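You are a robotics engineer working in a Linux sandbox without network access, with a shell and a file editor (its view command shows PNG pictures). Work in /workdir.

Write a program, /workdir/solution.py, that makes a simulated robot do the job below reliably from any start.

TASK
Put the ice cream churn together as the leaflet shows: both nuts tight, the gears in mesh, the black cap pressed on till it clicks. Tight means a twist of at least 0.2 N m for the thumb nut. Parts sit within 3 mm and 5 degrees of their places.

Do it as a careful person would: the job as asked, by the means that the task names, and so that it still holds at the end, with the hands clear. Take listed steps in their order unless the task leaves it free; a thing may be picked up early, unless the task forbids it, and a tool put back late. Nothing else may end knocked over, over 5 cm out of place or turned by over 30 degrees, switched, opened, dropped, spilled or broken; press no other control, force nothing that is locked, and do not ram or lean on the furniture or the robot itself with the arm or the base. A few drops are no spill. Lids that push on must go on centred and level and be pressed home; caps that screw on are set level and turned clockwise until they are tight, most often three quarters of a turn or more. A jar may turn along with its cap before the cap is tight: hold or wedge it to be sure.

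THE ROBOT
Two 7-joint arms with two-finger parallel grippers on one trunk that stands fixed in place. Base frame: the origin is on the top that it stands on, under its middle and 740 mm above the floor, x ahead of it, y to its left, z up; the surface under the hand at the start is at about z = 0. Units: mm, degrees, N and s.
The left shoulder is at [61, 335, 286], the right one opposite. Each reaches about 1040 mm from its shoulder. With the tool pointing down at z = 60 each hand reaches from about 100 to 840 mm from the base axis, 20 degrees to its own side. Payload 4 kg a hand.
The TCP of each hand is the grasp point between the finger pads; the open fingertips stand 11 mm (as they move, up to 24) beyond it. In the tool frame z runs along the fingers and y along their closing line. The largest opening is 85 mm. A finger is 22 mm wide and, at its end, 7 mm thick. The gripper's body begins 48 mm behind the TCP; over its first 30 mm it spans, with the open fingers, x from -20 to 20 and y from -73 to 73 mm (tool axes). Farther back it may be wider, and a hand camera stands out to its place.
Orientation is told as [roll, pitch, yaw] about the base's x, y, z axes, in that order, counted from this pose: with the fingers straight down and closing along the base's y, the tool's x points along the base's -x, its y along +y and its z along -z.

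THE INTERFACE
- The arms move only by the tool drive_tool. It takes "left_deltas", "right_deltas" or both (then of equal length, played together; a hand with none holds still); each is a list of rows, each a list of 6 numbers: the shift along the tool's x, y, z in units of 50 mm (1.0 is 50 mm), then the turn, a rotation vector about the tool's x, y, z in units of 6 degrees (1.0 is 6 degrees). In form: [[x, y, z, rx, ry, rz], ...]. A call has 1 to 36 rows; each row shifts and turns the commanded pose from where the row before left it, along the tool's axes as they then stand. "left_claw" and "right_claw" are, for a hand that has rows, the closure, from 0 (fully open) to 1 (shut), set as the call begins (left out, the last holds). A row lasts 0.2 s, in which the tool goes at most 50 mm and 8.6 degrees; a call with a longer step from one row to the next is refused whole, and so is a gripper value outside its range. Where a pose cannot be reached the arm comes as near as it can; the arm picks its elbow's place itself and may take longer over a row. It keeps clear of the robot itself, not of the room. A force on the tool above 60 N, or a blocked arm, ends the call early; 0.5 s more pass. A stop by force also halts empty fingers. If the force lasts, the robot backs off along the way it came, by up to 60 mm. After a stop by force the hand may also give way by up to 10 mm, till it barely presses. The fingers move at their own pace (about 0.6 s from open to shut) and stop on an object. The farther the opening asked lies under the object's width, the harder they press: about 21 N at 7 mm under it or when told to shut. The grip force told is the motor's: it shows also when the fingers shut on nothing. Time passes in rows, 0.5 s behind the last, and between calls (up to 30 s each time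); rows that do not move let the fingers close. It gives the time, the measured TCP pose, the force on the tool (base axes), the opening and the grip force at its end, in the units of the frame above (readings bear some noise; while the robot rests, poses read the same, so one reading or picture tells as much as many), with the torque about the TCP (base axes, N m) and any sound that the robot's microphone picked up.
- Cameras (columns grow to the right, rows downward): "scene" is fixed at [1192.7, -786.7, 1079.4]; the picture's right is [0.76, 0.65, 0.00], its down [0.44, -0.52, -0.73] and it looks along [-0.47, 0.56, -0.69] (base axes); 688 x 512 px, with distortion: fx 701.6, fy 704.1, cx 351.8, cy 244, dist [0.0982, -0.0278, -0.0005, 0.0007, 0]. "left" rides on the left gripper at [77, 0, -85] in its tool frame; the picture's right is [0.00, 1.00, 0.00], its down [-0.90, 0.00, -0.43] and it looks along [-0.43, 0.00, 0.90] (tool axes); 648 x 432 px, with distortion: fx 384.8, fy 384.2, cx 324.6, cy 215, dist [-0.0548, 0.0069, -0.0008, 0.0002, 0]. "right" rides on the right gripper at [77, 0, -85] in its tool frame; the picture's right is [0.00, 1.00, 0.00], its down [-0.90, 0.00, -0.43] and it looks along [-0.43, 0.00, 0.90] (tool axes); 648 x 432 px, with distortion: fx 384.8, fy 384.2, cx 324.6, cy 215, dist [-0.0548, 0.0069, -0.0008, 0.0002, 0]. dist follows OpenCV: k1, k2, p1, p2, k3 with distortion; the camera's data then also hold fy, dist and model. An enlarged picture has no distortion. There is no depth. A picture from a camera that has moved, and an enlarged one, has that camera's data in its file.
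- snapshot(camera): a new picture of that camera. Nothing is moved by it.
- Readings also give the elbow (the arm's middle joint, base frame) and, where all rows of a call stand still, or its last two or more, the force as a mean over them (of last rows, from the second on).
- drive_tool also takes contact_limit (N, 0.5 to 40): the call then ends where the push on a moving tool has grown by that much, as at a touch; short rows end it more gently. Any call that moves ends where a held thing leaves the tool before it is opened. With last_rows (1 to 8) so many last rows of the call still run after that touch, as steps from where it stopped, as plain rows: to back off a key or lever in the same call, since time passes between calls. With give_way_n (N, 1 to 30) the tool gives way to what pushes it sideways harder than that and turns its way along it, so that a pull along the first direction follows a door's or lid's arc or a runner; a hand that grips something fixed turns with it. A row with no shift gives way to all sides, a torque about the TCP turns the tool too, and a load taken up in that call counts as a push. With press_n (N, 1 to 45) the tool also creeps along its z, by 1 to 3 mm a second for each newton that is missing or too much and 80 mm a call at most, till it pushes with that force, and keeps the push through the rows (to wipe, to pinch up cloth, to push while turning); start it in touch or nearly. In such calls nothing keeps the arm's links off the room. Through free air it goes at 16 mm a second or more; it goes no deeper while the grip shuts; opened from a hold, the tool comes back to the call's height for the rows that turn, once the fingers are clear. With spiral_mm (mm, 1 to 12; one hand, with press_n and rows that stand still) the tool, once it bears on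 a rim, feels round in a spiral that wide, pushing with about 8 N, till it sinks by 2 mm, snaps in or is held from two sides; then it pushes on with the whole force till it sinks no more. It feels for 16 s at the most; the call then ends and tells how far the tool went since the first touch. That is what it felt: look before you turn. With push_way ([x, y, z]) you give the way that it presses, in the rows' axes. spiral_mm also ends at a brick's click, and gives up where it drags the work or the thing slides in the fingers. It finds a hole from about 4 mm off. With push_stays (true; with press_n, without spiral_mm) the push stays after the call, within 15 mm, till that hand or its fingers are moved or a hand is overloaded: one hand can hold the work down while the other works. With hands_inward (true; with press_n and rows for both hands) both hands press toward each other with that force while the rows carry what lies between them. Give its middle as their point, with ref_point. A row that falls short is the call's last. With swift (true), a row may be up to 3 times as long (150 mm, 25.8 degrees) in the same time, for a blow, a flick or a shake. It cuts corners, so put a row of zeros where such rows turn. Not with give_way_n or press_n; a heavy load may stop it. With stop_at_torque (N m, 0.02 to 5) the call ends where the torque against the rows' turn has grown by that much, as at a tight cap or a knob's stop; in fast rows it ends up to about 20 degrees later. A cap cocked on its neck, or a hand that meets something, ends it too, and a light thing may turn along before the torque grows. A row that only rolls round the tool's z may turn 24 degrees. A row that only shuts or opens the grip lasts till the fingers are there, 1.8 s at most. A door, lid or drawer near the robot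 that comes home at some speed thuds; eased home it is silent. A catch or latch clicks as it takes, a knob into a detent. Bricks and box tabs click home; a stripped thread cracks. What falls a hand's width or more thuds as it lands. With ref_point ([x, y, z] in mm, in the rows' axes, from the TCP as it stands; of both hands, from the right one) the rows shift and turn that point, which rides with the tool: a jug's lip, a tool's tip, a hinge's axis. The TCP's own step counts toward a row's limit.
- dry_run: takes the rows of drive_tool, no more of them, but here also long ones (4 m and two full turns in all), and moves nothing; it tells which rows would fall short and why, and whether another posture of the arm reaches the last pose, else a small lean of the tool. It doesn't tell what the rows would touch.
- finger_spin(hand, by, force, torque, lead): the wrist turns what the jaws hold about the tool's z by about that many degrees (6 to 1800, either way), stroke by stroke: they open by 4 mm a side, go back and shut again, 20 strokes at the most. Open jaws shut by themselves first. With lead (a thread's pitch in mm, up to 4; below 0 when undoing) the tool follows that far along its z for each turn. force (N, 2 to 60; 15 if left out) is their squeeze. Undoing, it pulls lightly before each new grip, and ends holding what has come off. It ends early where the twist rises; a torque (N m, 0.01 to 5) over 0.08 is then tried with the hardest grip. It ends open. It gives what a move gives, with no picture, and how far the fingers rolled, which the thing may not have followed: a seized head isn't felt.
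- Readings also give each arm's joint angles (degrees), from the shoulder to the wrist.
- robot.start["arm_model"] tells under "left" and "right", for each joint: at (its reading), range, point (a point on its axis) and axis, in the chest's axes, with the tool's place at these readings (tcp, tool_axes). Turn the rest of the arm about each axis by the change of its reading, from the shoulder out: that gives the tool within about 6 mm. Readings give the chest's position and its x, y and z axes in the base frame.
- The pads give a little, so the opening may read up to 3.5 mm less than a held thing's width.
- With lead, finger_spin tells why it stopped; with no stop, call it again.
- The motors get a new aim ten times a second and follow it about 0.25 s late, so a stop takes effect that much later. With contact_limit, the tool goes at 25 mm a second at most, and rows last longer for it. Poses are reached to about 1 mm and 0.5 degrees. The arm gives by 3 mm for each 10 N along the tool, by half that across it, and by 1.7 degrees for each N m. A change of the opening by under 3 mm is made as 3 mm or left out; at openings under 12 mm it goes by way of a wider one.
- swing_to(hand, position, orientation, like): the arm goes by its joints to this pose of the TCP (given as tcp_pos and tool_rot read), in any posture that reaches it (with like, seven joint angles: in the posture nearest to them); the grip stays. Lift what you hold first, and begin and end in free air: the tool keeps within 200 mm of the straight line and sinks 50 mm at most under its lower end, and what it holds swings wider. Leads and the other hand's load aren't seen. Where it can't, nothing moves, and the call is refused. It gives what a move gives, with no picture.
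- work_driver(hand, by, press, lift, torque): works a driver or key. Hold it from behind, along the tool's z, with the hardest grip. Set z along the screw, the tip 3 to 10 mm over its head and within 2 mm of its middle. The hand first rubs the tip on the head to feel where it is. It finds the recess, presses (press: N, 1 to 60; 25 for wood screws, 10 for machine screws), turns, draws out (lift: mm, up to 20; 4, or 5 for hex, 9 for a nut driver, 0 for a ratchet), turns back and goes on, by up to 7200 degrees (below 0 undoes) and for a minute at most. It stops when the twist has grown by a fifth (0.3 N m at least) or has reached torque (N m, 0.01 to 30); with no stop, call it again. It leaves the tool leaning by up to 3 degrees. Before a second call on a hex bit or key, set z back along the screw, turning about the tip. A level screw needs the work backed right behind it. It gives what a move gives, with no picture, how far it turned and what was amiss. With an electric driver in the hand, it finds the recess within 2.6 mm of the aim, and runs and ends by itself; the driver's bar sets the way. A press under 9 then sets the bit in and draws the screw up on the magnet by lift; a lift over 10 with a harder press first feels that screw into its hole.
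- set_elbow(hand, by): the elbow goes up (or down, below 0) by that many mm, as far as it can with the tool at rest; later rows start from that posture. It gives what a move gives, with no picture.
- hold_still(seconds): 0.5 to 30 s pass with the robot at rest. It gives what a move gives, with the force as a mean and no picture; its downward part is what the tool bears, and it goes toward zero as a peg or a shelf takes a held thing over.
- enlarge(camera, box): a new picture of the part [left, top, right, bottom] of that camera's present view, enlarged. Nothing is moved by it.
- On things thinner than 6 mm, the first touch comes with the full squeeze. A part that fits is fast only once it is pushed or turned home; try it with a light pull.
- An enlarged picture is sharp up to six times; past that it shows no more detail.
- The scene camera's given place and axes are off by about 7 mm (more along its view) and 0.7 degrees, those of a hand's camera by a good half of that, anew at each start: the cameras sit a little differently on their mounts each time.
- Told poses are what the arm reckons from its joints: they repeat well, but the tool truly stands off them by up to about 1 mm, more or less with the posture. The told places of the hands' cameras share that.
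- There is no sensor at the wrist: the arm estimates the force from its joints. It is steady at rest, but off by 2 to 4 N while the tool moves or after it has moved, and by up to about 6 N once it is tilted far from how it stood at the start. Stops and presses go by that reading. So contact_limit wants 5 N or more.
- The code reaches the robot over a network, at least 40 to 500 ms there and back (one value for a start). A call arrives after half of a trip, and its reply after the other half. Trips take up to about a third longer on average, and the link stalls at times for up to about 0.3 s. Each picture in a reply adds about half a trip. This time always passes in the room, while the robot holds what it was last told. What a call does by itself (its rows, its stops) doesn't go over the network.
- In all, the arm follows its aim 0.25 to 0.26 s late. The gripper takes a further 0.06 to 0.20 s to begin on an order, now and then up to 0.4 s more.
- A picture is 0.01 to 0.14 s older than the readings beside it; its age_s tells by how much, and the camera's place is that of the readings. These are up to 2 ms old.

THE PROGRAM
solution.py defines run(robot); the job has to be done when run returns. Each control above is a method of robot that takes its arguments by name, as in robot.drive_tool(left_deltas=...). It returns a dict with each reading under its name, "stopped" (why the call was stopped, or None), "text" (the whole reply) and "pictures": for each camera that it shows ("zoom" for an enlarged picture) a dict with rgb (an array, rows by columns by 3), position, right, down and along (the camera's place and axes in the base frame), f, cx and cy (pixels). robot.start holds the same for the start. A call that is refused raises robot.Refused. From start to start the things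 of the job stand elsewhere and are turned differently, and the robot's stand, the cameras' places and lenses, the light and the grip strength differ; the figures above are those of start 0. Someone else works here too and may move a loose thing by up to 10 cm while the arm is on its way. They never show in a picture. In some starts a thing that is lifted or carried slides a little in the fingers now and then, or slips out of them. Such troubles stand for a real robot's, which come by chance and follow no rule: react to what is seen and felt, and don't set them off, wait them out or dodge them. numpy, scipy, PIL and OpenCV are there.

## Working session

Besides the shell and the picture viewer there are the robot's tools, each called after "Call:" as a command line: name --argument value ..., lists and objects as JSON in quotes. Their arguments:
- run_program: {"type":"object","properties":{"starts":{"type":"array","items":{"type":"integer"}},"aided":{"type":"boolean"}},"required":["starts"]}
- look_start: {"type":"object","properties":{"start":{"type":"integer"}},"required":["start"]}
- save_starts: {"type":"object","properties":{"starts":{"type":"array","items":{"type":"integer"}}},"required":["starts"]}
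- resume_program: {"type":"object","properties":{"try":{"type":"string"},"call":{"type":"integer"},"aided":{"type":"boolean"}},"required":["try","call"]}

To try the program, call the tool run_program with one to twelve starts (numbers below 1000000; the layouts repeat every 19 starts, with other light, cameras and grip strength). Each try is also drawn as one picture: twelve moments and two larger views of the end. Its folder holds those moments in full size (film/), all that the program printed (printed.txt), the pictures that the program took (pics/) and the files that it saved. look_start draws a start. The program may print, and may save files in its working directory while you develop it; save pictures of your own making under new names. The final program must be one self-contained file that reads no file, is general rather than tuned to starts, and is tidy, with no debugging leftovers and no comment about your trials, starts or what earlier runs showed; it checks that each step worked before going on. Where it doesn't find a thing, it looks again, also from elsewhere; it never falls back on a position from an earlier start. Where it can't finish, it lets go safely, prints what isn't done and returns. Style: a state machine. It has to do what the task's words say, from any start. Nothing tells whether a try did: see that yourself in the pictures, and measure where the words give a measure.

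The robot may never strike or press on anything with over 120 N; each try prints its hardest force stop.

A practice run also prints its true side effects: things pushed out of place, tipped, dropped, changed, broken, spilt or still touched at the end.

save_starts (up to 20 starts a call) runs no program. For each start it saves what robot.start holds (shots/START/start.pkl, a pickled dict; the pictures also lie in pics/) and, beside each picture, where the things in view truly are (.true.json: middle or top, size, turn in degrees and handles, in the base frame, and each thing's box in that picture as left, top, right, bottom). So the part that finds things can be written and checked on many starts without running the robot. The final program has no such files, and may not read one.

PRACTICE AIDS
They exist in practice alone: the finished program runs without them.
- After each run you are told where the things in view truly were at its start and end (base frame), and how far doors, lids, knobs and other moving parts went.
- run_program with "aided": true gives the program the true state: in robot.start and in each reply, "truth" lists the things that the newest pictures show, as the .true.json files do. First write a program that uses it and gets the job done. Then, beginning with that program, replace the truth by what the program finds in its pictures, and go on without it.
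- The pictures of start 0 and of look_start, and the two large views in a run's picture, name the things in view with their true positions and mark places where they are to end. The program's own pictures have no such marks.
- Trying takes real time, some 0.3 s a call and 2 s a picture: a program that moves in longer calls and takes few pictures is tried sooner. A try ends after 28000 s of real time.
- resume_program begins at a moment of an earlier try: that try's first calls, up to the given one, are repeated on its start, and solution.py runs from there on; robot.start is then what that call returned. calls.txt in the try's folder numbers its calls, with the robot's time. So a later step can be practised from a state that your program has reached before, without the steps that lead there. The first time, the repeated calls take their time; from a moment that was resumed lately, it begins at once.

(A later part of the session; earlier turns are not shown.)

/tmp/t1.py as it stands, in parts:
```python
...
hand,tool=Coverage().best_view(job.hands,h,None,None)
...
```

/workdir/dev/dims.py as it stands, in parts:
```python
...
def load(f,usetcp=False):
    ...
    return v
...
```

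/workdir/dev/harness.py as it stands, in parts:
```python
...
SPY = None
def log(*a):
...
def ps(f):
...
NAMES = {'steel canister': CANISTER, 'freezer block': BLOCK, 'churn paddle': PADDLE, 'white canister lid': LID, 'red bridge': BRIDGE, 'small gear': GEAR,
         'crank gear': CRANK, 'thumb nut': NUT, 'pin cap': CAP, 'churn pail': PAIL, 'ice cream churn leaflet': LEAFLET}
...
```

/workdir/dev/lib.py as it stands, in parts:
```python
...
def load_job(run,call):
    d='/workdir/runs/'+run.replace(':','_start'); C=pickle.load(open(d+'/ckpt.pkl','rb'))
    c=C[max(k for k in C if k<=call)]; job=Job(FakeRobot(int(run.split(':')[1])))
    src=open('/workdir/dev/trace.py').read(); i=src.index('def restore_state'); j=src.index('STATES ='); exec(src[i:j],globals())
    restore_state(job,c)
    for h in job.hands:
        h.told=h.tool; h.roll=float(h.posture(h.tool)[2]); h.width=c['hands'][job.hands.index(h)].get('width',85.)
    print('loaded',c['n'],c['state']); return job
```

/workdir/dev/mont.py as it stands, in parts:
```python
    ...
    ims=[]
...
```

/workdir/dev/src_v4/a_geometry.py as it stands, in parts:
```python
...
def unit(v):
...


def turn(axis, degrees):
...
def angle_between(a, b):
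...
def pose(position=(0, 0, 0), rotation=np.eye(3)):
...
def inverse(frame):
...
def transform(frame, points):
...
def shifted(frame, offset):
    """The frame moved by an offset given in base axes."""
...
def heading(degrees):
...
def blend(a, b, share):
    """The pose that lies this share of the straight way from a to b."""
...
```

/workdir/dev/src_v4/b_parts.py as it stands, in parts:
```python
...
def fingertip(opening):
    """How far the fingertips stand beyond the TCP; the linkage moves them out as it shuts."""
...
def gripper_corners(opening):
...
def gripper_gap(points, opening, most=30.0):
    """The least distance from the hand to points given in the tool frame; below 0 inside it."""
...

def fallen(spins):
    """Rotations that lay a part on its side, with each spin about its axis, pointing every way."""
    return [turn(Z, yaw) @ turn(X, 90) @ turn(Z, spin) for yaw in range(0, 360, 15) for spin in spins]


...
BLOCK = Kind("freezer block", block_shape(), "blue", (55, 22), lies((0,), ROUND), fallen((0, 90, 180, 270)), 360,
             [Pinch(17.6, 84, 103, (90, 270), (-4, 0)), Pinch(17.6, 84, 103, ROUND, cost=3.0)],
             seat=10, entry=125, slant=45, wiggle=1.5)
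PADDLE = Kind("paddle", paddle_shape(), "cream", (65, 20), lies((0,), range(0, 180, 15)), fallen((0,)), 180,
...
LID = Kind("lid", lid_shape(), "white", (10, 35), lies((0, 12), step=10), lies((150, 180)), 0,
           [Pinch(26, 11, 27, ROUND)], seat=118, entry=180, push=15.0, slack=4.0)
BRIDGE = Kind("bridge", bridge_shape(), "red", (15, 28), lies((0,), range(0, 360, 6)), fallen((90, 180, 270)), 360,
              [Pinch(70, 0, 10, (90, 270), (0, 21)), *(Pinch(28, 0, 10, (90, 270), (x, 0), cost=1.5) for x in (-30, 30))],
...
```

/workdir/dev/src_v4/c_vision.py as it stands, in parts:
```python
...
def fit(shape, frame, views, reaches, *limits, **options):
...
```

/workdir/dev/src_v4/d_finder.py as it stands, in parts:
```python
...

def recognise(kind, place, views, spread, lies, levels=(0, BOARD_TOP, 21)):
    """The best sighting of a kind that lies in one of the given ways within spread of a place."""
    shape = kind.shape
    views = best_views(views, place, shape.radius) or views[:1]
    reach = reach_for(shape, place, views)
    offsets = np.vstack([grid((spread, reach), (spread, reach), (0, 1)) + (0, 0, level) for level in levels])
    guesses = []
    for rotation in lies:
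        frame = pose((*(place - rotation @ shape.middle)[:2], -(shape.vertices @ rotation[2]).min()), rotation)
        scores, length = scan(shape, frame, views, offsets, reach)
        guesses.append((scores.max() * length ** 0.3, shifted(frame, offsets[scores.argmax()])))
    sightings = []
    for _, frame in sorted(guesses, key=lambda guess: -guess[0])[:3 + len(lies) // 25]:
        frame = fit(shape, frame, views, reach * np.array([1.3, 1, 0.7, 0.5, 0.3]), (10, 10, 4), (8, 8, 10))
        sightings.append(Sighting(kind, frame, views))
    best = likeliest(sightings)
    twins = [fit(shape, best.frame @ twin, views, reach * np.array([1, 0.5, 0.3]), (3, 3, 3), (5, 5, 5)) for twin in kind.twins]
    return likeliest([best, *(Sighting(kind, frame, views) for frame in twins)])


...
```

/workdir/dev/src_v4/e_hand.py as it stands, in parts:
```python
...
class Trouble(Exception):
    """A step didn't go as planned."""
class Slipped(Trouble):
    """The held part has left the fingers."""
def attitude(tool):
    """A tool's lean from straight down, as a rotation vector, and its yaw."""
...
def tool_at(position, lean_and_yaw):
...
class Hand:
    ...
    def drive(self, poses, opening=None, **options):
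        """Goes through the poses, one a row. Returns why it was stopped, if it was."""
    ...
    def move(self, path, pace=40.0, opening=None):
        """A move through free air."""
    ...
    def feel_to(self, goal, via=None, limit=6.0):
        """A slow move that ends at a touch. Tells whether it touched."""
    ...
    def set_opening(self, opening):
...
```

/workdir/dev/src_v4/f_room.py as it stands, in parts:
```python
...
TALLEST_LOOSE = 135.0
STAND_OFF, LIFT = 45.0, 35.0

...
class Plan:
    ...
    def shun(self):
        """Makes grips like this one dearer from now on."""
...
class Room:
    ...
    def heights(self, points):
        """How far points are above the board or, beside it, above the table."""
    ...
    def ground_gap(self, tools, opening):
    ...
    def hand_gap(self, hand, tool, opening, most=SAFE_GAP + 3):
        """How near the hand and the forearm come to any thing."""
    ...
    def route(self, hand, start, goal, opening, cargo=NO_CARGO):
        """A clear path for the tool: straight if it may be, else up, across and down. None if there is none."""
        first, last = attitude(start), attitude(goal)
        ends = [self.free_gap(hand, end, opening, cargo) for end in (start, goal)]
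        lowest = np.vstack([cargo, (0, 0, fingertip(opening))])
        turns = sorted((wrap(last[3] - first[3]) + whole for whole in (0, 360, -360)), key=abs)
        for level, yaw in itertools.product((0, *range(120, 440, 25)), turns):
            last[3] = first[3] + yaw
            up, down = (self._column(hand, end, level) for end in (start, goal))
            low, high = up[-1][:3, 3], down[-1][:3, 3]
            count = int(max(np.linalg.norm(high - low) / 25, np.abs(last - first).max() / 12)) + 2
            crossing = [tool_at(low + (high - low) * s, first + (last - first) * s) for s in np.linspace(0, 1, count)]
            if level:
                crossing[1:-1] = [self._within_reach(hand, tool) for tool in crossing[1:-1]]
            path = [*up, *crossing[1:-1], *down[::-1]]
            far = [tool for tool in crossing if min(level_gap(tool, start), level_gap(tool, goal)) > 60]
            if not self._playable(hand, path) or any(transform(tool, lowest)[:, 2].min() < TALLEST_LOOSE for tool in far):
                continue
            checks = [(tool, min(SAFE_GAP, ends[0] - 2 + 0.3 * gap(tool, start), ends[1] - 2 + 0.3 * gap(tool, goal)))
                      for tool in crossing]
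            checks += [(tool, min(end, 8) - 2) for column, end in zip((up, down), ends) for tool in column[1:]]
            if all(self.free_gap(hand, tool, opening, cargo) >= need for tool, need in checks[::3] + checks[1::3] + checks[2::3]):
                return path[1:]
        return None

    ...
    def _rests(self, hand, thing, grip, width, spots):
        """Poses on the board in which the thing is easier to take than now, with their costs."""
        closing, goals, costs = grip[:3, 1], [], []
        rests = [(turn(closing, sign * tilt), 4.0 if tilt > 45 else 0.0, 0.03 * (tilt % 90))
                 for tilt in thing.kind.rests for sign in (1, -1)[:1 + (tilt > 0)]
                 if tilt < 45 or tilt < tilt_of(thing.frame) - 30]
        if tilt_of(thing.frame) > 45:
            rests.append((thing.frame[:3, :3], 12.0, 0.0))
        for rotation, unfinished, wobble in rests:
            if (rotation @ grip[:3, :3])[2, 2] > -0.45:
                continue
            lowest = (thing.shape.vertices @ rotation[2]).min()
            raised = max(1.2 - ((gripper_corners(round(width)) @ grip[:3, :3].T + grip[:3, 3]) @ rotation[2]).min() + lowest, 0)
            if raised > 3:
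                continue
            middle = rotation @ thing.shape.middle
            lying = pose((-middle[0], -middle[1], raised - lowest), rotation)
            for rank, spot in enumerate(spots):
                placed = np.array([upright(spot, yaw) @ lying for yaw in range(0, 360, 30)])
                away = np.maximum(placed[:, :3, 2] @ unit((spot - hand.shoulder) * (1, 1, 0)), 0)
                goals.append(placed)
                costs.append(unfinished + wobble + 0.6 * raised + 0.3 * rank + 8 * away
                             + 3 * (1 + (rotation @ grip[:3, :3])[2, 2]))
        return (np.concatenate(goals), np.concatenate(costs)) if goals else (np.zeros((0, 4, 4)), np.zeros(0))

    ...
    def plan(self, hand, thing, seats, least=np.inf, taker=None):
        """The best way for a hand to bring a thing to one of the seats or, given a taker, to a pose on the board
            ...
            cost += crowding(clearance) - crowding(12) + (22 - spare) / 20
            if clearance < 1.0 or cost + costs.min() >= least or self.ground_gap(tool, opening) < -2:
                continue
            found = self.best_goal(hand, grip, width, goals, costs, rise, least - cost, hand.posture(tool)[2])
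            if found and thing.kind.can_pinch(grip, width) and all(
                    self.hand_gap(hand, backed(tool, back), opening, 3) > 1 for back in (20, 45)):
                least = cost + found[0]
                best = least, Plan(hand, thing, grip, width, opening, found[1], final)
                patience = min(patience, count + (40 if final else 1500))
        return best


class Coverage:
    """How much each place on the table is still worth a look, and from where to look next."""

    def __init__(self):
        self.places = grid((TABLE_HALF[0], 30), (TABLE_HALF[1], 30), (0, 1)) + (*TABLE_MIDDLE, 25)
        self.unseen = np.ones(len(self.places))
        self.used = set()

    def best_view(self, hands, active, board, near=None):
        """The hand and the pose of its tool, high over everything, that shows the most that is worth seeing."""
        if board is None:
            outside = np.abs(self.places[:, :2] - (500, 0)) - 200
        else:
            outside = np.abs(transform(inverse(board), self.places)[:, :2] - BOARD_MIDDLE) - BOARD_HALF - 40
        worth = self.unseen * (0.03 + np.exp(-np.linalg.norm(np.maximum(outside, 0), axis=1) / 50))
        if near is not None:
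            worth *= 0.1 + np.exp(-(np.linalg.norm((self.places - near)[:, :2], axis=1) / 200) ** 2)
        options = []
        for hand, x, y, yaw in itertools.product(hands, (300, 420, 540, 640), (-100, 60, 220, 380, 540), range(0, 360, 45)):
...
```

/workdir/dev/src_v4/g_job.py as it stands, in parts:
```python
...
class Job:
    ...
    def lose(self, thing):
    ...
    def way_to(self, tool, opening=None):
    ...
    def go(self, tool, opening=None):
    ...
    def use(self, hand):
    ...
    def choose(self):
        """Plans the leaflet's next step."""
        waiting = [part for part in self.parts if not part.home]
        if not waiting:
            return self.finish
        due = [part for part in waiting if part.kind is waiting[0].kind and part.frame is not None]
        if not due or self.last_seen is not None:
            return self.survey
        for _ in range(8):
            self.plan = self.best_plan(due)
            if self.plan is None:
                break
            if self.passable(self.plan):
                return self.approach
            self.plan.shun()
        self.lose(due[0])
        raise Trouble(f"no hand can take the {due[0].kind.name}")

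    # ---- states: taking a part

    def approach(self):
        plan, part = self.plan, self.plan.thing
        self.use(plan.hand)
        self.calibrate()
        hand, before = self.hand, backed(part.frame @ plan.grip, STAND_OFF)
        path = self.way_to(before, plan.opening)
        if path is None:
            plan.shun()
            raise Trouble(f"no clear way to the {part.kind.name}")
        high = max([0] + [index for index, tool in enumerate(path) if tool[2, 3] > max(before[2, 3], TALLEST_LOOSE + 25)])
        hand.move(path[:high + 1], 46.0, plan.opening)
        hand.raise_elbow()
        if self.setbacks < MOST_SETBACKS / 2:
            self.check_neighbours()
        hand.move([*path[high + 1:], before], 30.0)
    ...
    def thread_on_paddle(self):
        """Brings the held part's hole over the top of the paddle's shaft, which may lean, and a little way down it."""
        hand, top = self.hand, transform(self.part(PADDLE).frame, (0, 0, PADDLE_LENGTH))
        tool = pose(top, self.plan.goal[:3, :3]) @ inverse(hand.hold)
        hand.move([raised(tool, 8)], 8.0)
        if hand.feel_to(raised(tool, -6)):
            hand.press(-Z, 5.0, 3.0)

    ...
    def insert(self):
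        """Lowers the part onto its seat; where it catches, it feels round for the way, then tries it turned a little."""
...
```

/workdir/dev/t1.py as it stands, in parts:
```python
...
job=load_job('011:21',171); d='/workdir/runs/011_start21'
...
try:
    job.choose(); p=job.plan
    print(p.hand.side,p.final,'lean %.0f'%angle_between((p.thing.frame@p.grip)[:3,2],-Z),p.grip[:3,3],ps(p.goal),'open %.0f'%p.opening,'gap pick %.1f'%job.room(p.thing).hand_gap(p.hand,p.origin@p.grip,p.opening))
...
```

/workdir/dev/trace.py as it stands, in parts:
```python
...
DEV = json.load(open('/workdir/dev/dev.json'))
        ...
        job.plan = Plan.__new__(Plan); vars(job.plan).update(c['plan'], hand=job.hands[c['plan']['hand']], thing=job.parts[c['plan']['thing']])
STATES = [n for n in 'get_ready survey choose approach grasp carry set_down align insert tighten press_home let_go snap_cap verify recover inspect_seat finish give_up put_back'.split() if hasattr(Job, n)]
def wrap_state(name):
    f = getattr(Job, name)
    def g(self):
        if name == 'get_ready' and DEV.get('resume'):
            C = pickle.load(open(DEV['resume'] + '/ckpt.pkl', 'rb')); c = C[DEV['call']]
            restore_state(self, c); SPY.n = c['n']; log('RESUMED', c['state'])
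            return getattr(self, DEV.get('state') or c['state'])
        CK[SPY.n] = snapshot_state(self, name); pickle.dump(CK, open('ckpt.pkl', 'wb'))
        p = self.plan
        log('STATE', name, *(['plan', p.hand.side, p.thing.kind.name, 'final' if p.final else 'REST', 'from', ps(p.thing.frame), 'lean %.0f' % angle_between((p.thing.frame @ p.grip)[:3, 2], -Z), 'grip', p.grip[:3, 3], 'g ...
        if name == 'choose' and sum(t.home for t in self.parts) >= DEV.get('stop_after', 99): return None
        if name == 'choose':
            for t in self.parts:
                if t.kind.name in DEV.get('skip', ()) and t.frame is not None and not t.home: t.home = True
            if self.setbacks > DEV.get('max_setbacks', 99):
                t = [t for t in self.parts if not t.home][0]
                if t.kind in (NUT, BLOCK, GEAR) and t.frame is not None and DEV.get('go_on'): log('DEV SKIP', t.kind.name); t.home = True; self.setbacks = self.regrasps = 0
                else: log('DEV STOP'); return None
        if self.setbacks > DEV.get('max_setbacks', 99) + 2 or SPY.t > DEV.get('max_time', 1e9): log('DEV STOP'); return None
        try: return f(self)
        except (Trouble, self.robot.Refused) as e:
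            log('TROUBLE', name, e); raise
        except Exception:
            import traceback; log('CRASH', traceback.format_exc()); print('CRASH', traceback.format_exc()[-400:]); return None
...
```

```bash
cd /workdir/dev; python3 lv.py 011:32 160 232 a | cut -c1-250; cd ../runs/011_start32; python3 /workdir/dev/mont.py 1 1400 ov_105* ov_106* ov_110* ov_111*
```

```text
161 390s {n2} [674.9 257.9 224.1] [0.1 -0.2 135.1] [-0.4 0.0 -0.1] 27.9 
162 390s TRACK 053 paddle match 0.63 len 595 (675.9 258.5 12.5 yaw 45.1 tilt 0.1) d=[0.66 0.25 -0.05] r=[-0.17 -0.29 -0.15]
162 390s STATE grasp paddle
163 394s {n12 contact_limit: 6.0} [675.5 258.4 180.2] [0.0 -0.2 135.1] [-1.0 -0.4 0.3] 27.9 
164 395s {n1 claw 1.0} [675.5 258.4 180.3] [0.0 -0.2 135.1] [-0.9 -0.4 0.5] 5.4 
165 397s {n6} [675.6 258.8 215.5] [0.0 -0.2 135.1] [-0.9 0.9 -1.5] 5.4 
165 397s STATE carry paddle
166 397s HELD 054 paddle match 0.65 len 589 tool axes d=[0.49 0.02 0.14] r=[-0.05 0.26 0.04] hold [0.49 0.02 167.56]
167 402s {n19} [526.3 32.8 318.6] [-0.1 -0.3 104.8] [-0.1 0.0 -1.0] 5.4 
167 402s STATE align paddle
168 404s {n7} [456.7 32.4 323.7] [-0.1 -0.3 104.8] [-0.5 0.2 -0.3] 5.4 
170 407s {n9} [526.6 66.9 323.8] [-0.1 -0.3 104.8] [-0.1 -0.2 -1.0] 5.4 
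172 408s {n5} [527.0 31.7 318.2] [-0.1 -0.3 105.2] [-0.2 1.7 0.0] 5.4 
173 408s HELD 055 paddle match 0.62 len 572 tool axes d=[0.24 -0.08 0.1] r=[-0.08 0.07 -0.11] hold [0.73 -0.06 167.66]
173 408s TRACK 056 canister match 0.73 len 1428 (527.2 32.2 21.9 yaw 45.3 tilt 0.1) d=[-0.32 -0.19 0.42] r=[-0.01 0.03 -0.]
173 408s STATE insert paddle
174 411s {n5} [526.8 31.1 310.0] [-0.1 -0.6 104.9] [0.8 1.4 1.0] 5.4 
175 417s {n27 contact_limit: 6.0} [526.6 32.1 194.3] [-0.1 -0.4 104.9] [-0.3 -0.2 4.6] 5.4 
175 417s STATE let_go paddle
176 419s {n1 claw 0.83} [526.7 31.9 194.2] [0.0 -0.5 104.9] [-0.3 1.2 1.3] 15.0 
177 421s {n6} [526.6 32.4 224.7] [-0.1 -0.5 104.9] [-0.6 0.8 -1.6] 15.0 
177 421s STATE verify paddle
178 422s {n1 claw 0.0} [526.5 32.4 224.3] [0.0 -0.5 104.9] [-0.6 0.9 -1.5] 84.7 
179 422s TRACK 057 paddle match 0.27 len 261 (525.8 31.9 26.0 yaw 14.2 tilt 0.1) d=[-1.47 -0.29 -0.56] r=[0.05 0.06 -0.81]
179 422s STATE choose paddle
179 422s STATE approach plan right lid final from (375.1 -335.1 11.2 yaw 0.1 tilt 1.5) lean 1 grip [0. 0. 37.03] goal (527.2 32.2 129.5 yaw -15.0 tilt 0.0)
180 438s {n26} [399.6 559.4 381.3] [0.1 0.3 -90.1] [0.8 -1.7 0.2] 84.7 
181 438s {n1 claw 0.0} [400.4 -560.7 380.1] [0.2 0.0 90.2] [1.2 -0.5 1.2] 85.3 
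184 440s {n1 claw 0.6} [400.4 -560.7 380.1] [0.2 0.0 90.2] [0.8 -0.6 1.3] 33.7 
185 441s {n2} [400.4 -560.7 380.1] [0.2 0.0 90.2] [0.9 -0.7 1.4] 33.7 
187 445s {n9 claw 0.44} [382.6 -393.4 170.3] [0.4 1.0 111.9] [-0.8 -2.1 -0.2] 47.6 
189 447s {n7} [376.3 -334.0 93.9] [1.2 0.7 120.0] [-0.6 -2.7 0.6] 47.6 
190 447s TRACK 102 lid match 0.89 len 424 (373.6 -334.0 10.8 yaw 0.5 tilt 0.1) d=[-1.45 1.03 -0.36] r=[1.36 -0.26 0.42]
190 447s STATE grasp lid
191 451s {n13 contact_limit: 6.0} [374.7 -334.6 48.9] [0.1 0.5 120.4] [-1.3 -2.2 0.7] 47.6 
192 452s {n1 claw 1.0} [374.6 -334.6 48.7] [0.1 0.5 120.4] [-1.5 -2.1 1.0] 25.5 
193 454s {n6} [374.7 -334.0 83.7] [0.0 0.5 120.4] [-0.3 -2.1 0.4] 25.5 
193 454s STATE carry lid
194 454s HELD 103 lid match 0.88 len 352 tool axes d=[-0.43 -0.09 0.43] r=[0.08 -0.48 0.01] hold [-0.43 -0.09 37.46]
195 460s {n24} [527.2 31.2 246.9] [-0.2 -0.1 105.1] [-0.9 0.0 0.5] 25.5 
195 460s STATE align lid
196 462s {n5} [502.3 55.7 251.7] [-0.2 0.4 105.1] [0.4 -3.3 -0.4] 25.5 
199 465s {n9} [528.3 100.3 251.8] [-0.1 -0.4 105.1] [1.2 -1.8 1.0] 25.5 
202 467s {n7} [529.0 30.5 247.6] [-0.2 0.0 105.0] [0.1 -3.9 -0.1] 25.5 
203 467s HELD 104 lid match 0.83 len 333 tool axes d=[0.07 -0.01 -0.09] r=[0.03 0.02 -0.15] hold [-0.36 -0.09 37.37]
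203 467s TRACK 105 canister match 0.71 len 1038 (525.6 32.6 20.9 yaw 45.3 tilt 0.2) d=[-1.64 0.42 -0.94] r=[0.2 0.18 -0.]
203 467s TRACK 106 paddle match 0.61 len 542 (525.8 32.2 26.4 yaw 14.9 tilt 3.1) d=[0.08 0.65 -1.13] r=[0.17 -0.88 -0.45]
203 467s STATE insert lid
204 471s {n5} [525.9 23.0 236.9] [-0.2 0.0 105.1] [1.4 -0.7 -0.4] 25.5 
205 473s {n6 contact_limit: 6.0} [525.7 23.1 222.6] [-0.2 0.0 105.1] [-0.7 -0.1 1.5] 25.5 
206 475s {n16 contact_limit: 6.0} [526.6 31.6 220.0] [-0.3 0.2 105.0] [0.1 -2.7 -0.1] 25.5 TOUCH 
207 475s HELD 107 lid match 0.81 len 322 tool axes d=[0.43 0.04 -0.1] r=[-0.14 1.32 0.34] hold [0.07 -0.05 37.27]
208 493s {n5 press_n: 10  spiral_mm: 3.0} [525.2 34.7 217.5] [-0.4 0.7 105.8] [0.4 -3.2 9.6] 25.5 {the right tool went since the first touch: [-0.8 2.0 -2.5]}
209 494s {n2} [524.9 34.8 217.6] [-0.1 0.9 104.9] [0.8 -2.1 5.0] 25.5 
210 495s {n15 contact_limit: 6.0} [525.1 32.5 217.5] [0.3 0.5 103.9] [0.1 -2.4 1.6] 25.5 TOUCH 
211 512s {n5 press_n: 10  spiral_mm: 3.0} [522.9 34.1 217.2] [-0.2 0.8 103.2] [0.3 -3.5 9.6] 25.5 {the right tool went since the first touch: [-2.3 1.4 -0.1]}
212 513s {n2} [522.3 34.9 217.7] [0.2 0.3 104.0] [1.4 -2.3 5.6] 25.5 
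212 513s TROUBLE insert the lid stays 53 mm above its seat
212 513s STATE recover lid
213 515s {n6} [521.7 34.2 238.6] [0.5 0.4 104.0] [0.6 -2.3 -0.3] 25.5 
213 515s STATE carry lid
214 515s HELD 108 lid match 0.83 len 321 tool axes d=[4. 0.17 -0.91] r=[-0.26 12.22 3.43] hold [3.64 0.07 36.46]
215 519s {n5} [526.8 28.5 243.9] [-0.5 -11.8 108.2] [0.1 -2.1 -1.2] 25.5 
215 519s STATE align lid
216 523s {n7} [576.9 77.9 248.3] [-0.5 -11.7 108.2] [1.2 -3.8 1.1] 25.5 
219 526s {n9} [527.3 63.1 247.4] [-0.5 -11.7 108.2] [-0.6 -2.9 -1.5] 25.5 
222 528s {n5} [528.4 28.4 244.4] [-0.5 -11.7 108.2] [-1.5 -1.7 0.3] 25.5 
223 528s HELD 109 lid match 0.85 len 328 tool axes d=[-0.05 0. 0.06] r=[0.12 -0.17 0.44] hold [3.59 0.08 36.52]
223 528s TRACK 110 canister match 0.82 len 1169 (525.8 31.9 20.7 yaw 45.3 tilt 0.1) d=[0.2 -0.69 -0.21] r=[-0.21 -0.18 -0.01]
223 528s TRACK 111 paddle match 0.57 len 906 (526.0 32.1 26.4 yaw 19.9 tilt 2.4) d=[0.2 -0.14 -0.09] r=[-0.96 -1.1 5.03]
223 528s STATE insert lid
224 532s {n5} [524.5 21.2 236.0] [-0.6 -11.7 109.2] [-0.8 -1.8 -1.4] 25.5 
225 534s {n6 contact_limit: 6.0} [524.7 21.5 221.2] [-0.5 -11.7 109.2] [0.1 -0.9 2.0] 25.5 
226 538s {n16 contact_limit: 6.0} [527.9 28.2 165.4] [-0.5 -11.6 109.2] [0.1 -2.5 4.3] 25.5 
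226 538s STATE press_home lid
227 540s {n5 press_n: 15.0 } [528.0 28.3 165.4] [-0.5 -11.7 109.2] [-2.4 -5.2 14.7] 25.5 
227 540s STATE let_go lid
228 541s {n1 claw 0.59} [527.9 28.2 165.1] [-0.5 -11.7 109.1] [0.6 -1.7 2.1] 35.7 
229 543s {n6} [529.1 22.2 189.1] [-0.5 -11.7 109.1] [-0.5 -2.0 -0.5] 35.7 
229 543s STATE verify lid
230 544s {n1 claw 0.0} [529.1 22.2 188.9] [-0.5 -11.7 109.1] [-0.5 -2.1 -0.5] 84.7 
231 544s TRACK 112 lid match 0.84 len 380 (525.7 32.4 128.7 yaw -14.9 tilt 0.1) d=[-0.15 0.55 -0.83] r=[-0.11 -0.02 -0.28]
231 544s STATE choose lid
231 544s STATE approach plan left bridge final from (658.0 120.2 21.8 yaw -44.9 tilt 0.7) lean 1 grip [2.5 21. 15.47] goal (527.5 32.1 161.5 yaw 45.0 tilt 0.0)
232 551s {n18} [399.8 -560.4 380.8] [-0.2 -0.1 89.9] [-1.6 -2.6 1.0] 84.7 
```

View /tmp/a.png

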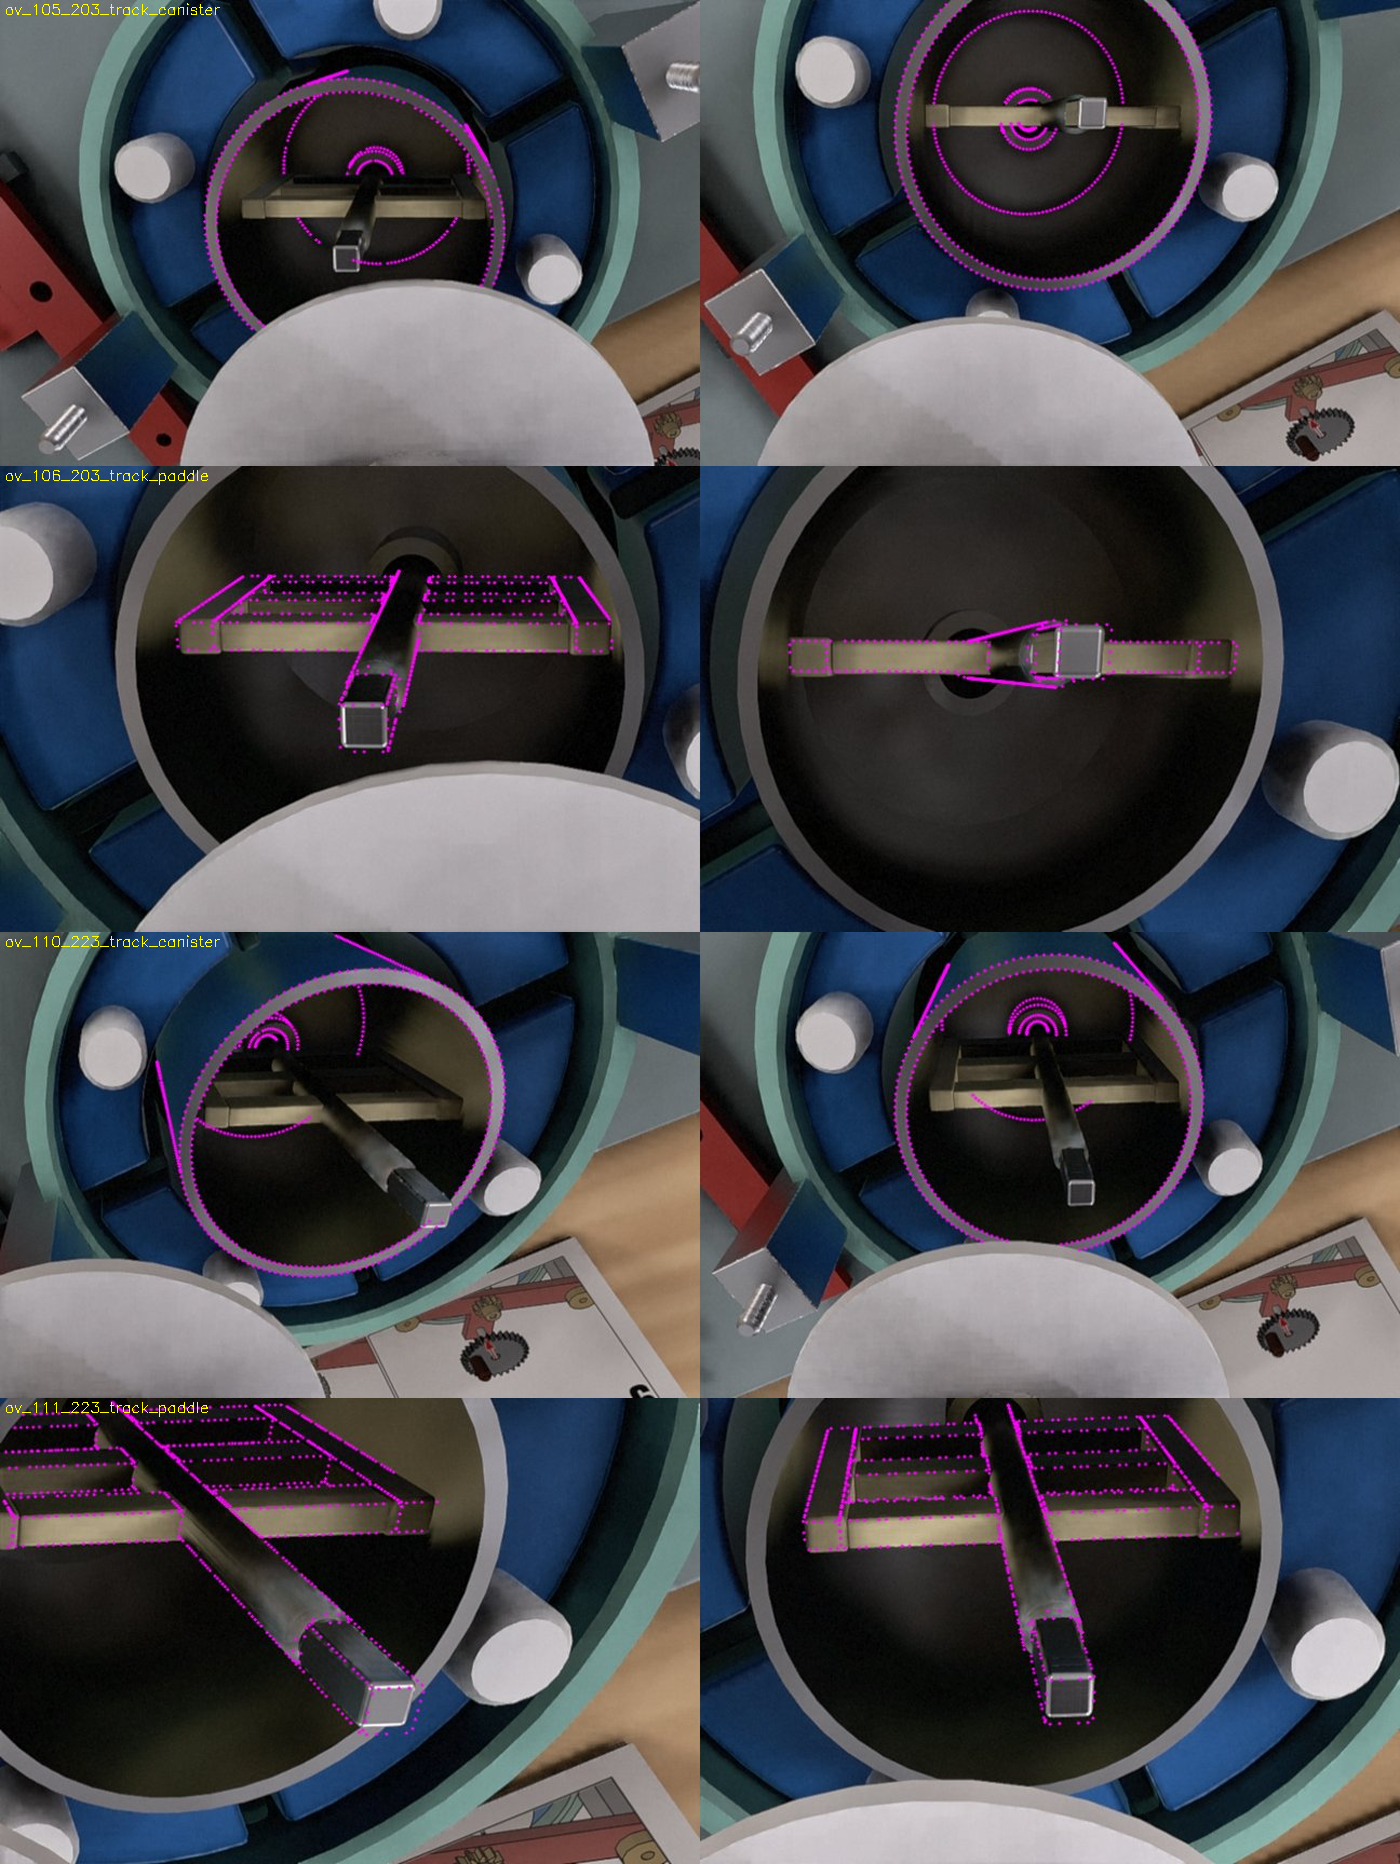

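```bash
cd /workdir/dev; python3 - <<'EOF'
import re
def sub(path, a, b, n=1):
    s=open(path).read(); assert s.count(a)==n, (path,a,s.count(a)); open(path,'w').write(s.replace(a,b))
B='src/b_parts.py'; D='src/d_finder.py'; F='src/f_room.py'; G='src/g_job.py'
sub(B,'''def fallen(spins):
    """Rotations that lay a part on its side, with each spin about its axis, pointing every way."""
    return [turn(Z, yaw) @ turn(X, 90) @ turn(Z, spin) for yaw in range(0, 360, 15) for spin in spins]''',
'''def fallen(spins, tilts=(90, 70, 50, 30)):
    """Rotations that lay a part on its side or lean it on something, with each spin about its axis, pointing every way."""
    return [turn(Z, yaw) @ turn(X, tilt) @ turn(Z, spin) for tilt in tilts for yaw in range(0, 360, 15) for spin in spins]''')
sub(B,"seat=10, entry=125, slant=45, wiggle=1.5)","seat=10, entry=125, slant=45, wiggle=1.5, twins=[pose((0, 0, 83), turn(X, 180))])")
sub(B,"fallen((90, 180, 270)), 360,","fallen((90, 180, 270), (90,)), 360,")
sub(D,'''    twins = [fit(shape, best.frame @ twin, views, reach * np.array([1, 0.5, 0.3]), (3, 3, 3), (5, 5, 5)) for twin in kind.twins]
''','''    twins = [fit(shape, best.frame @ twin, views, reach * np.array([1, 0.5, 0.3]), (3, 3, 3), (5, 5, 5))
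             for twin in kind.twins if lowest(shape, best.frame @ twin) > lowest(shape, best.frame) - 8]
''')
sub(D,'''def recognise(kind''','''def lowest(shape, frame):
    return transform(frame, shape.vertices)[:, 2].min()


def recognise(kind''')
sub(F,"STAND_OFF, LIFT = 45.0, 35.0","STAND_OFF, LIFT, SHOVE = 45.0, 35.0, 60.0")
sub(F,'''                patience = min(patience, count + (40 if final else 1500))
        return best
''','''                patience = min(patience, count + (40 if final else 1500))
        return best

    def shoves(self, hand, thing):
        """Strokes of the shut fingers that slide a thing into the open, as (merit, first pose, last pose)."""
        cloud = transform(thing.frame, thing.shape.cloud)
        ground = (cloud[:, 2] - self.heights(cloud)).max()
        middle = np.append(thing.middle()[:2], ground + 3 + fingertip(0))
        for angle in range(0, 360, 30):
            way = heading(angle)
            gaps = [self.tree.query(cloud + way * length)[0].min() for length in np.linspace(0, SHOVE, 7)]
            if min(gaps) < min(gaps[0], 6) - 2 or gaps[-1] < gaps[0] + 8:
                continue
            for yaw in range(angle, angle + 360, 45):
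                first = tool_at(middle, np.array([0, 0, 0, yaw]))
                while gripper_gap(transform(inverse(first), cloud), 0, 8) < 6:
                    first = shifted(first, -4 * way)
                stroke = np.array([shifted(first, way * length) for length in np.linspace(0, SHOVE + 8, 5)])
                strain = hand.strain(stroke).max()
                if strain < np.inf and all(min(self.hand_gap(hand, tool, 0) - 2, self.ground_gap(tool, 0)) > 2 for tool in stroke):
                    yield min(gaps[-1], 50) - 10 * strain, stroke[0], stroke[-1]
''')
sub(F,"        lowest = np.vstack([cargo, (0, 0, fingertip(opening))])","        hanging = np.vstack([cargo, (0, 0, fingertip(opening))])")
sub(F,"any(transform(tool, lowest)[:, 2].min()","any(transform(tool, hanging)[:, 2].min()")
sub(F,'''            lowest = (thing.shape.vertices @ rotation[2]).min()
            raised = max(1.2 - ((gripper_corners(round(width)) @ grip[:3, :3].T + grip[:3, 3]) @ rotation[2]).min() + lowest, 0)
            if raised > 3:
                continue
            middle = rotation @ thing.shape.middle
            lying = pose((-middle[0], -middle[1], raised - lowest), rotation)''','''            foot = (thing.shape.vertices @ rotation[2]).min()
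            drop = max(1.2 - (transform(grip, gripper_corners(round(width))) @ rotation[2]).min() + foot, 0)
            if drop > 3:
                continue
            middle = rotation @ thing.shape.middle
            lying = pose((-middle[0], -middle[1], drop - foot), rotation)''')
sub(F,"0.6 * raised + 0.3","0.6 * drop + 0.3")
sub(G,'''            self.plan.shun()
        self.lose(due[0])
        raise Trouble(f"no hand can take the {due[0].kind.name}")
''','''            self.plan.shun()
        return self.shove

    def shove(self):
        """Slides a part that no hand can take a little way into the open, to find it anew there."""
        part = next(part for part in self.parts if not part.home and part.frame is not None)
        room = self.room(part)
        strokes = [(*stroke, hand) for hand in self.hands for stroke in room.shoves(hand, part)]
        for _, first, last, hand in sorted(strokes, key=lambda stroke: -stroke[0])[:6]:
            self.use(hand)
            if self.way_to(raised(first, STAND_OFF)):
                self.go(raised(first, STAND_OFF))
                hand.set_opening(0)
                if not hand.feel_to(first):
                    hand.feel_to(last, limit=12.0)
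                    hand.move([blend(hand.tool, first, 0.1)], 5.0)
                break
        self.lose(part)
        raise Trouble(f"no hand could take the {part.kind.name} as it lay")
''')
sub(G,"        if hand.feel_to(raised(tool, -6)):","        if hand.feel_to(raised(tool, -14 if hand.load.kind is LID else -6)):")
s=open('trace.py').read()
s=s.replace("snap_cap verify recover","snap_cap shove verify recover")
s=s.replace('''def wrap_state(name):''','''DROPPED = set()
def forced_drop(job):
    p, h = job.plan, job.hand
    i = job.parts.index(p.thing)
    if i in DROPPED or not p.final or p.thing.kind.name not in DEV.get('drop', {}): return
    DROPPED.add(i)
    rnd = np.random.default_rng([i, DEV.get('seed', 0), int(abs(job.board.frame[0, 3]) * 100)])
    most, tilt, share = DEV['drop'][p.thing.kind.name]
    if rnd.random() > share: return
    rise, a, t = rnd.uniform(0, most), rnd.uniform(0, 360), rnd.uniform(0.3, 1) * tilt
    goal = pose(h.tool[:3, 3] + rise * Z, turn(heading(a), t) @ h.tool[:3, :3])
    if not np.isfinite(h.strain(goal)): goal = raised(h.tool, 1)
    log('DROP', p.thing.kind.name, 'rise %.0f tilt %.0f' % (rise, t))
    h.move([raised(h.tool, goal[2, 3] - h.tool[2, 3] + .1), goal], 20.)
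    load, h.load = h.load, None
    h.set_opening(min(p.width + 15, 85)); h.drive([h.tool] * 3); h.load = load
    raise Slipped('forced drop')
def wrap_state(name):''')
s=s.replace('''        try: return f(self)
''','''        if name == 'choose' and SPY.truth and p and self.setbacks:
            log('TRUTH', [(t['name'], t['centre'], t['yaw'], t['tilt']) for t in SPY.truth if NAMES.get(t['name']) is p.thing.kind])
        try:
            if name == 'carry': forced_drop(self)
            return f(self)
''')
open('trace.py','w').write(s)
EOF
cat >> t1.py <<'EOF'
for h in job.hands:
    t=time.time(); S=sorted(job.room(blk).shoves(h,blk),key=lambda s:-s[0]); print(h.side,len(S),time.time()-t)
    for m,a,b in S[:4]: print('%.1f'%m,a[:3,3],b[:3,3],attitude(a)[3])
    if S:
        blk.frame=shifted(true,unit(S[0][2][:3,3]-S[0][1][:3,3])*60)
        t=time.time(); print(job.choose().__name__); p=job.plan
        if p: print(p.hand.side,p.final,'lean %.0f'%angle_between((p.thing.frame@p.grip)[:3,2],-Z),p.grip[:3,3],ps(p.goal),'open %.0f'%p.opening,'gap pick %.1f'%job.room(p.thing).hand_gap(p.hand,p.origin@p.grip,p.opening),time.time()-t)
        blk.frame=true
EOF
sed -i 's/^    job.choose(); p=job.plan/    raise Trouble("skipped")/' t1.py; OMP_NUM_THREADS=1 python3 t1.py | tail -18
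```

```text
loaded 171 approach
(520.6 -60.2 23.1 yaw 161.1 tilt 89.7) [-0.4  -0.92  0.  ]
[109, 111] match 0.47 len 589 merit 185 (520.1 -60.2 22.8 yaw 163.5 tilt 89.7)
[109, 111] match 0.53 len 639 merit 298 (487.7 -136.2 24.8 yaw 172.3 tilt 90.2)
[165, 167] match 0.59 len 709 merit 412 (520.3 -60.4 23.4 yaw 175.7 tilt 88.7)
[165, 167] match 0.65 len 837 merit 563 (486.1 -136.2 25.4 yaw 179.1 tilt 91.6)
[169, 171] match 0.51 len 634 merit 266 (520.6 -60.2 23.1 yaw 160.6 tilt 89.8)
[169, 171] match 0.56 len 668 merit 352 (487.6 -136.3 23.5 yaw 160.1 tilt 90.2)
[186, 188] match 0.50 len 627 merit 250 (520.7 -59.8 23.5 yaw 159.3 tilt 89.8)
[186, 188] match 0.55 len 658 merit 332 (487.7 -135.9 23.7 yaw 157.8 tilt 90.1)
[196, 198] match 0.52 len 646 merit 283 (520.4 -60.2 22.8 yaw 165.0 tilt 89.5)
[196, 198] match 0.57 len 684 merit 378 (487.4 -136.4 23.5 yaw 162.9 tilt 90.4)
skipped
1.9311904907226562e-05
gap to the rest 2.262475489460038
left 0 3.310403347015381
right 0 3.20455265045166
```

```bash
cd /workdir/dev; cat > t2.py <<'EOF'
import sys; sys.path.insert(0,'/workdir/dev')
from lib import *
job=load_job('011:21',171)
blk=[p for p in job.parts if p.kind is BLOCK and not p.home][0]
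blk.frame=true=blk.frame@pose((0,0,83),turn(X,180))
self=job.room(blk); thing=blk; hand=job.hands[1]
cloud = transform(thing.frame, thing.shape.cloud)
ground = (cloud[:, 2] - self.heights(cloud)).max()
middle = np.append(thing.middle()[:2], ground + 3 + fingertip(0)); print(middle)
for angle in range(0, 360, 30):
    way = heading(angle)
    gaps = [self.tree.query(cloud + way * length)[0].min() for length in np.linspace(0, SHOVE, 7)]
    print(angle,np.array(gaps))
    if min(gaps) < min(gaps[0], 6) - 2: continue
    for yaw in range(angle, angle + 360, 45):
        first = tool_at(middle, np.array([0, 0, 0, yaw]))
        while gripper_gap(transform(inverse(first), cloud), 0, 8) < 6:
            first = shifted(first, -4 * way)
        stroke = np.array([shifted(first, way * length) for length in np.linspace(0, SHOVE + 8, 5)])
        print('   ',yaw,first[:3,3],hand.strain(stroke).max(),np.array([self.hand_gap(hand, tool, 0) for tool in stroke]))
EOF
OMP_NUM_THREADS=1 python3 t2.py
```

```text
loaded 171 approach
[508.8  -88.28  38.22]
0 [2.37 0.72 0.83 0.65 0.56 1.73 2.45]
    0 [432.8  -88.28  38.22] 0.5925005862283078 [ 3.02  9.64 12.76  2.12 -3.58]
    45 [432.8  -88.28  38.22] inf [ 3.02  8.27 16.84  9.09 -1.64]
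    90 [432.8  -88.28  38.22] 0.008978022097121188 [ 3.02 13.43 19.05 10.09 -1.5 ]
    135 [432.8  -88.28  38.22] 0.001504345173243299 [ 3.02  8.28  6.62 -0.36 -6.44]
    180 [432.8  -88.28  38.22] 0.001504345173243299 [ 3.02  9.64 12.76  2.12 -3.58]
    225 [432.8  -88.28  38.22] 0.001504345173243299 [ 3.02  2.98 -5.57 -8.49 -8.5 ]
    270 [432.8  -88.28  38.22] 0.001504345173243299 [ 3.02  8.71  5.76 -2.77 -4.03]
    315 [432.8  -88.28  38.22] 0.001504345173243299 [ 3.02  8.28  6.62 -0.36 -6.44]
30 [2.37 0.32 0.4  0.4  0.38 0.23 0.19]
60 [2.37 0.51 0.43 0.14 0.29 0.4  0.09]
90 [2.37 0.4  0.29 0.33 0.47 0.32 0.44]
120 [2.37 0.95 0.26 0.37 0.29 0.42 0.18]
150 [2.37 0.39 0.67 0.17 0.53 0.71 0.57]
180 [2.37 5.27 9.33 7.11 3.24 1.01 0.96]
    180 [584.8  -88.28  38.22] 0.0 [ -6.35  -9.1  -10.76  -9.5   -6.38]
    225 [584.8  -88.28  38.22] 0.0 [ -6.07  -9.1  -12.08 -10.26  -8.42]
    270 [584.8  -88.28  38.22] 0.0 [ -5.91  -9.1  -10.76  -9.5   -5.21]
    315 [584.8  -88.28  38.22] 0.0 [ -8.48  -9.1  -12.08 -10.26  -6.38]
    360 [584.8  -88.28  38.22] 0.7584706808779683 [ -6.35  -9.1  -10.76  -9.5   -6.38]
    405 [584.8  -88.28  38.22] inf [ -6.07  -9.1  -12.08 -10.26  -8.08]
    450 [584.8  -88.28  38.22] 0.0 [ -3.71  -9.1  -10.76  -9.5   -5.21]
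    495 [584.8  -88.28  38.22] 0.0 [ -8.48  -9.1  -12.08 -10.26  -6.38]
210 [ 2.37  9.48 13.43  8.98  5.32  2.44  0.59]
    210 [564.22 -56.28  38.22] 0.0 [-34.32 -32.76 -22.12 -11.03  -8.47]
    255 [564.22 -56.28  38.22] 0.0 [-34.32 -32.76 -22.12 -11.03  -1.84]
    300 [564.22 -56.28  38.22] 0.0 [-34.32 -32.76 -22.12 -11.03  -3.23]
    345 [564.22 -56.28  38.22] 0.16473784014319653 [-34.32 -32.76 -22.12 -11.03  -4.06]
    390 [564.22 -56.28  38.22] inf [-34.32 -32.76 -22.12 -11.03  -2.79]
    435 [564.22 -56.28  38.22] 0.12093620430494145 [-34.32 -32.76 -22.12 -11.03   1.57]
    480 [564.22 -56.28  38.22] 0.0 [-34.32 -32.76 -22.12 -11.03  -3.23]
    525 [564.22 -56.28  38.22] 0.0 [-34.32 -32.76 -22.12 -11.03  -4.06]
240 [ 2.37 11.67 17.84 14.85 11.93  9.52  7.13]
    240 [544.8  -25.93  38.22] 0.0 [-37.06 -40.31 -30.49 -17.4   -8.4 ]
    285 [546.8  -22.47  38.22] 0.0 [-34.57 -40.95 -33.47 -19.84  -7.97]
    330 [544.8  -25.93  38.22] 0.0006194423243420389 [-37.06 -40.31 -30.49 -17.4   -6.38]
    375 [546.8  -22.47  38.22] inf [-34.57 -40.95 -33.47 -19.84  -7.97]
    420 [544.8  -25.93  38.22] 0.6597613198856527 [-37.06 -40.31 -30.49 -17.4   -8.4 ]
    465 [546.8  -22.47  38.22] 0.0 [-34.57 -40.95 -33.47 -19.84  -7.97]
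    510 [544.8  -25.93  38.22] 0.0 [-37.06 -40.31 -30.49 -17.4   -6.38]
    555 [546.8  -22.47  38.22] 0.0 [-34.57 -40.95 -33.47 -19.84  -7.97]
270 [ 2.37 11.38 21.   24.38 24.44 24.39 24.45]
    270 [508.8  -20.28  38.22] 0.0 [-14.67 -15.74 -15.03 -10.9   -4.04]
    315 [508.8  -24.28  38.22] 0.0 [-14.86 -17.48 -14.66  -9.06  -5.88]
    360 [508.8  -20.28  38.22] 0.6093963373400773 [-14.68 -15.74 -15.03 -10.9   -4.52]
    405 [508.8  -24.28  38.22] inf [-14.98 -17.48 -14.66  -9.06  -5.76]
    450 [508.8  -20.28  38.22] 0.015660245354544668 [-14.67 -15.74 -15.03 -10.9   -2.27]
    495 [508.8  -24.28  38.22] 0.0 [-14.86 -17.48 -14.66  -9.06  -5.88]
    540 [508.8  -20.28  38.22] 0.0 [-14.68 -15.74 -15.03 -10.9   -4.52]
    585 [508.8  -24.28  38.22] 0.0 [-14.98 -17.48 -14.66  -9.06  -8.41]
300 [ 2.37  9.08 16.48 24.33 32.69 41.09 48.05]
    300 [470.8  -22.47  38.22] 0.0 [-14.7  -14.73  -8.19  -6.29  -5.92]
    345 [468.8  -19.    38.22] 0.13848786204333194 [-14.84 -14.61 -10.87  -6.44  -6.  ]
    390 [470.8  -22.47  38.22] inf [-4.04 -3.24 -4.05 -8.31 -8.31]
    435 [470.8  -22.47  38.22] 0.3086725053755495 [-9.33 -4.04 -4.03 -4.41 -3.35]
    480 [470.8  -22.47  38.22] 0.0 [-14.7  -14.73  -8.19  -6.29  -5.92]
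    525 [468.8  -19.    38.22] 0.0 [-14.84 -14.61 -10.87  -6.44  -6.  ]
    570 [470.8  -22.47  38.22] 0.0 [-8.47 -8.47 -8.24 -8.31 -8.31]
    615 [470.8  -22.47  38.22] 0.0 [-9.33 -8.25 -8.44 -8.06 -3.35]
330 [ 2.37  4.74  8.44 12.94 18.22 24.16 30.71]
    330 [449.91 -54.28  38.22] 0.0009387125665871377 [-5.17 -6.48 -6.14 -6.29 -6.42]
    375 [446.44 -52.28  38.22] inf [ 5.37  5.94  6.24 -2.38 -1.32]
    420 [446.44 -52.28  38.22] 0.8166359075336689 [ 5.77  5.76  5.76  4.96 -7.01]
    465 [446.44 -52.28  38.22] 0.0 [-0.95 -0.27  0.07 -3.17 -0.77]
    510 [449.91 -54.28  38.22] 0.0 [-5.17 -6.48 -6.14 -6.29 -6.42]
    555 [446.44 -52.28  38.22] 0.0 [-3.55 -8.4  -8.35 -8.22 -1.32]
    600 [446.44 -52.28  38.22] 0.0 [-1.96 -4.04 -4.04  0.29 -8.31]
    645 [446.44 -52.28  38.22] 0.0 [-0.95 -0.27  0.07 -3.17 -2.41]
```

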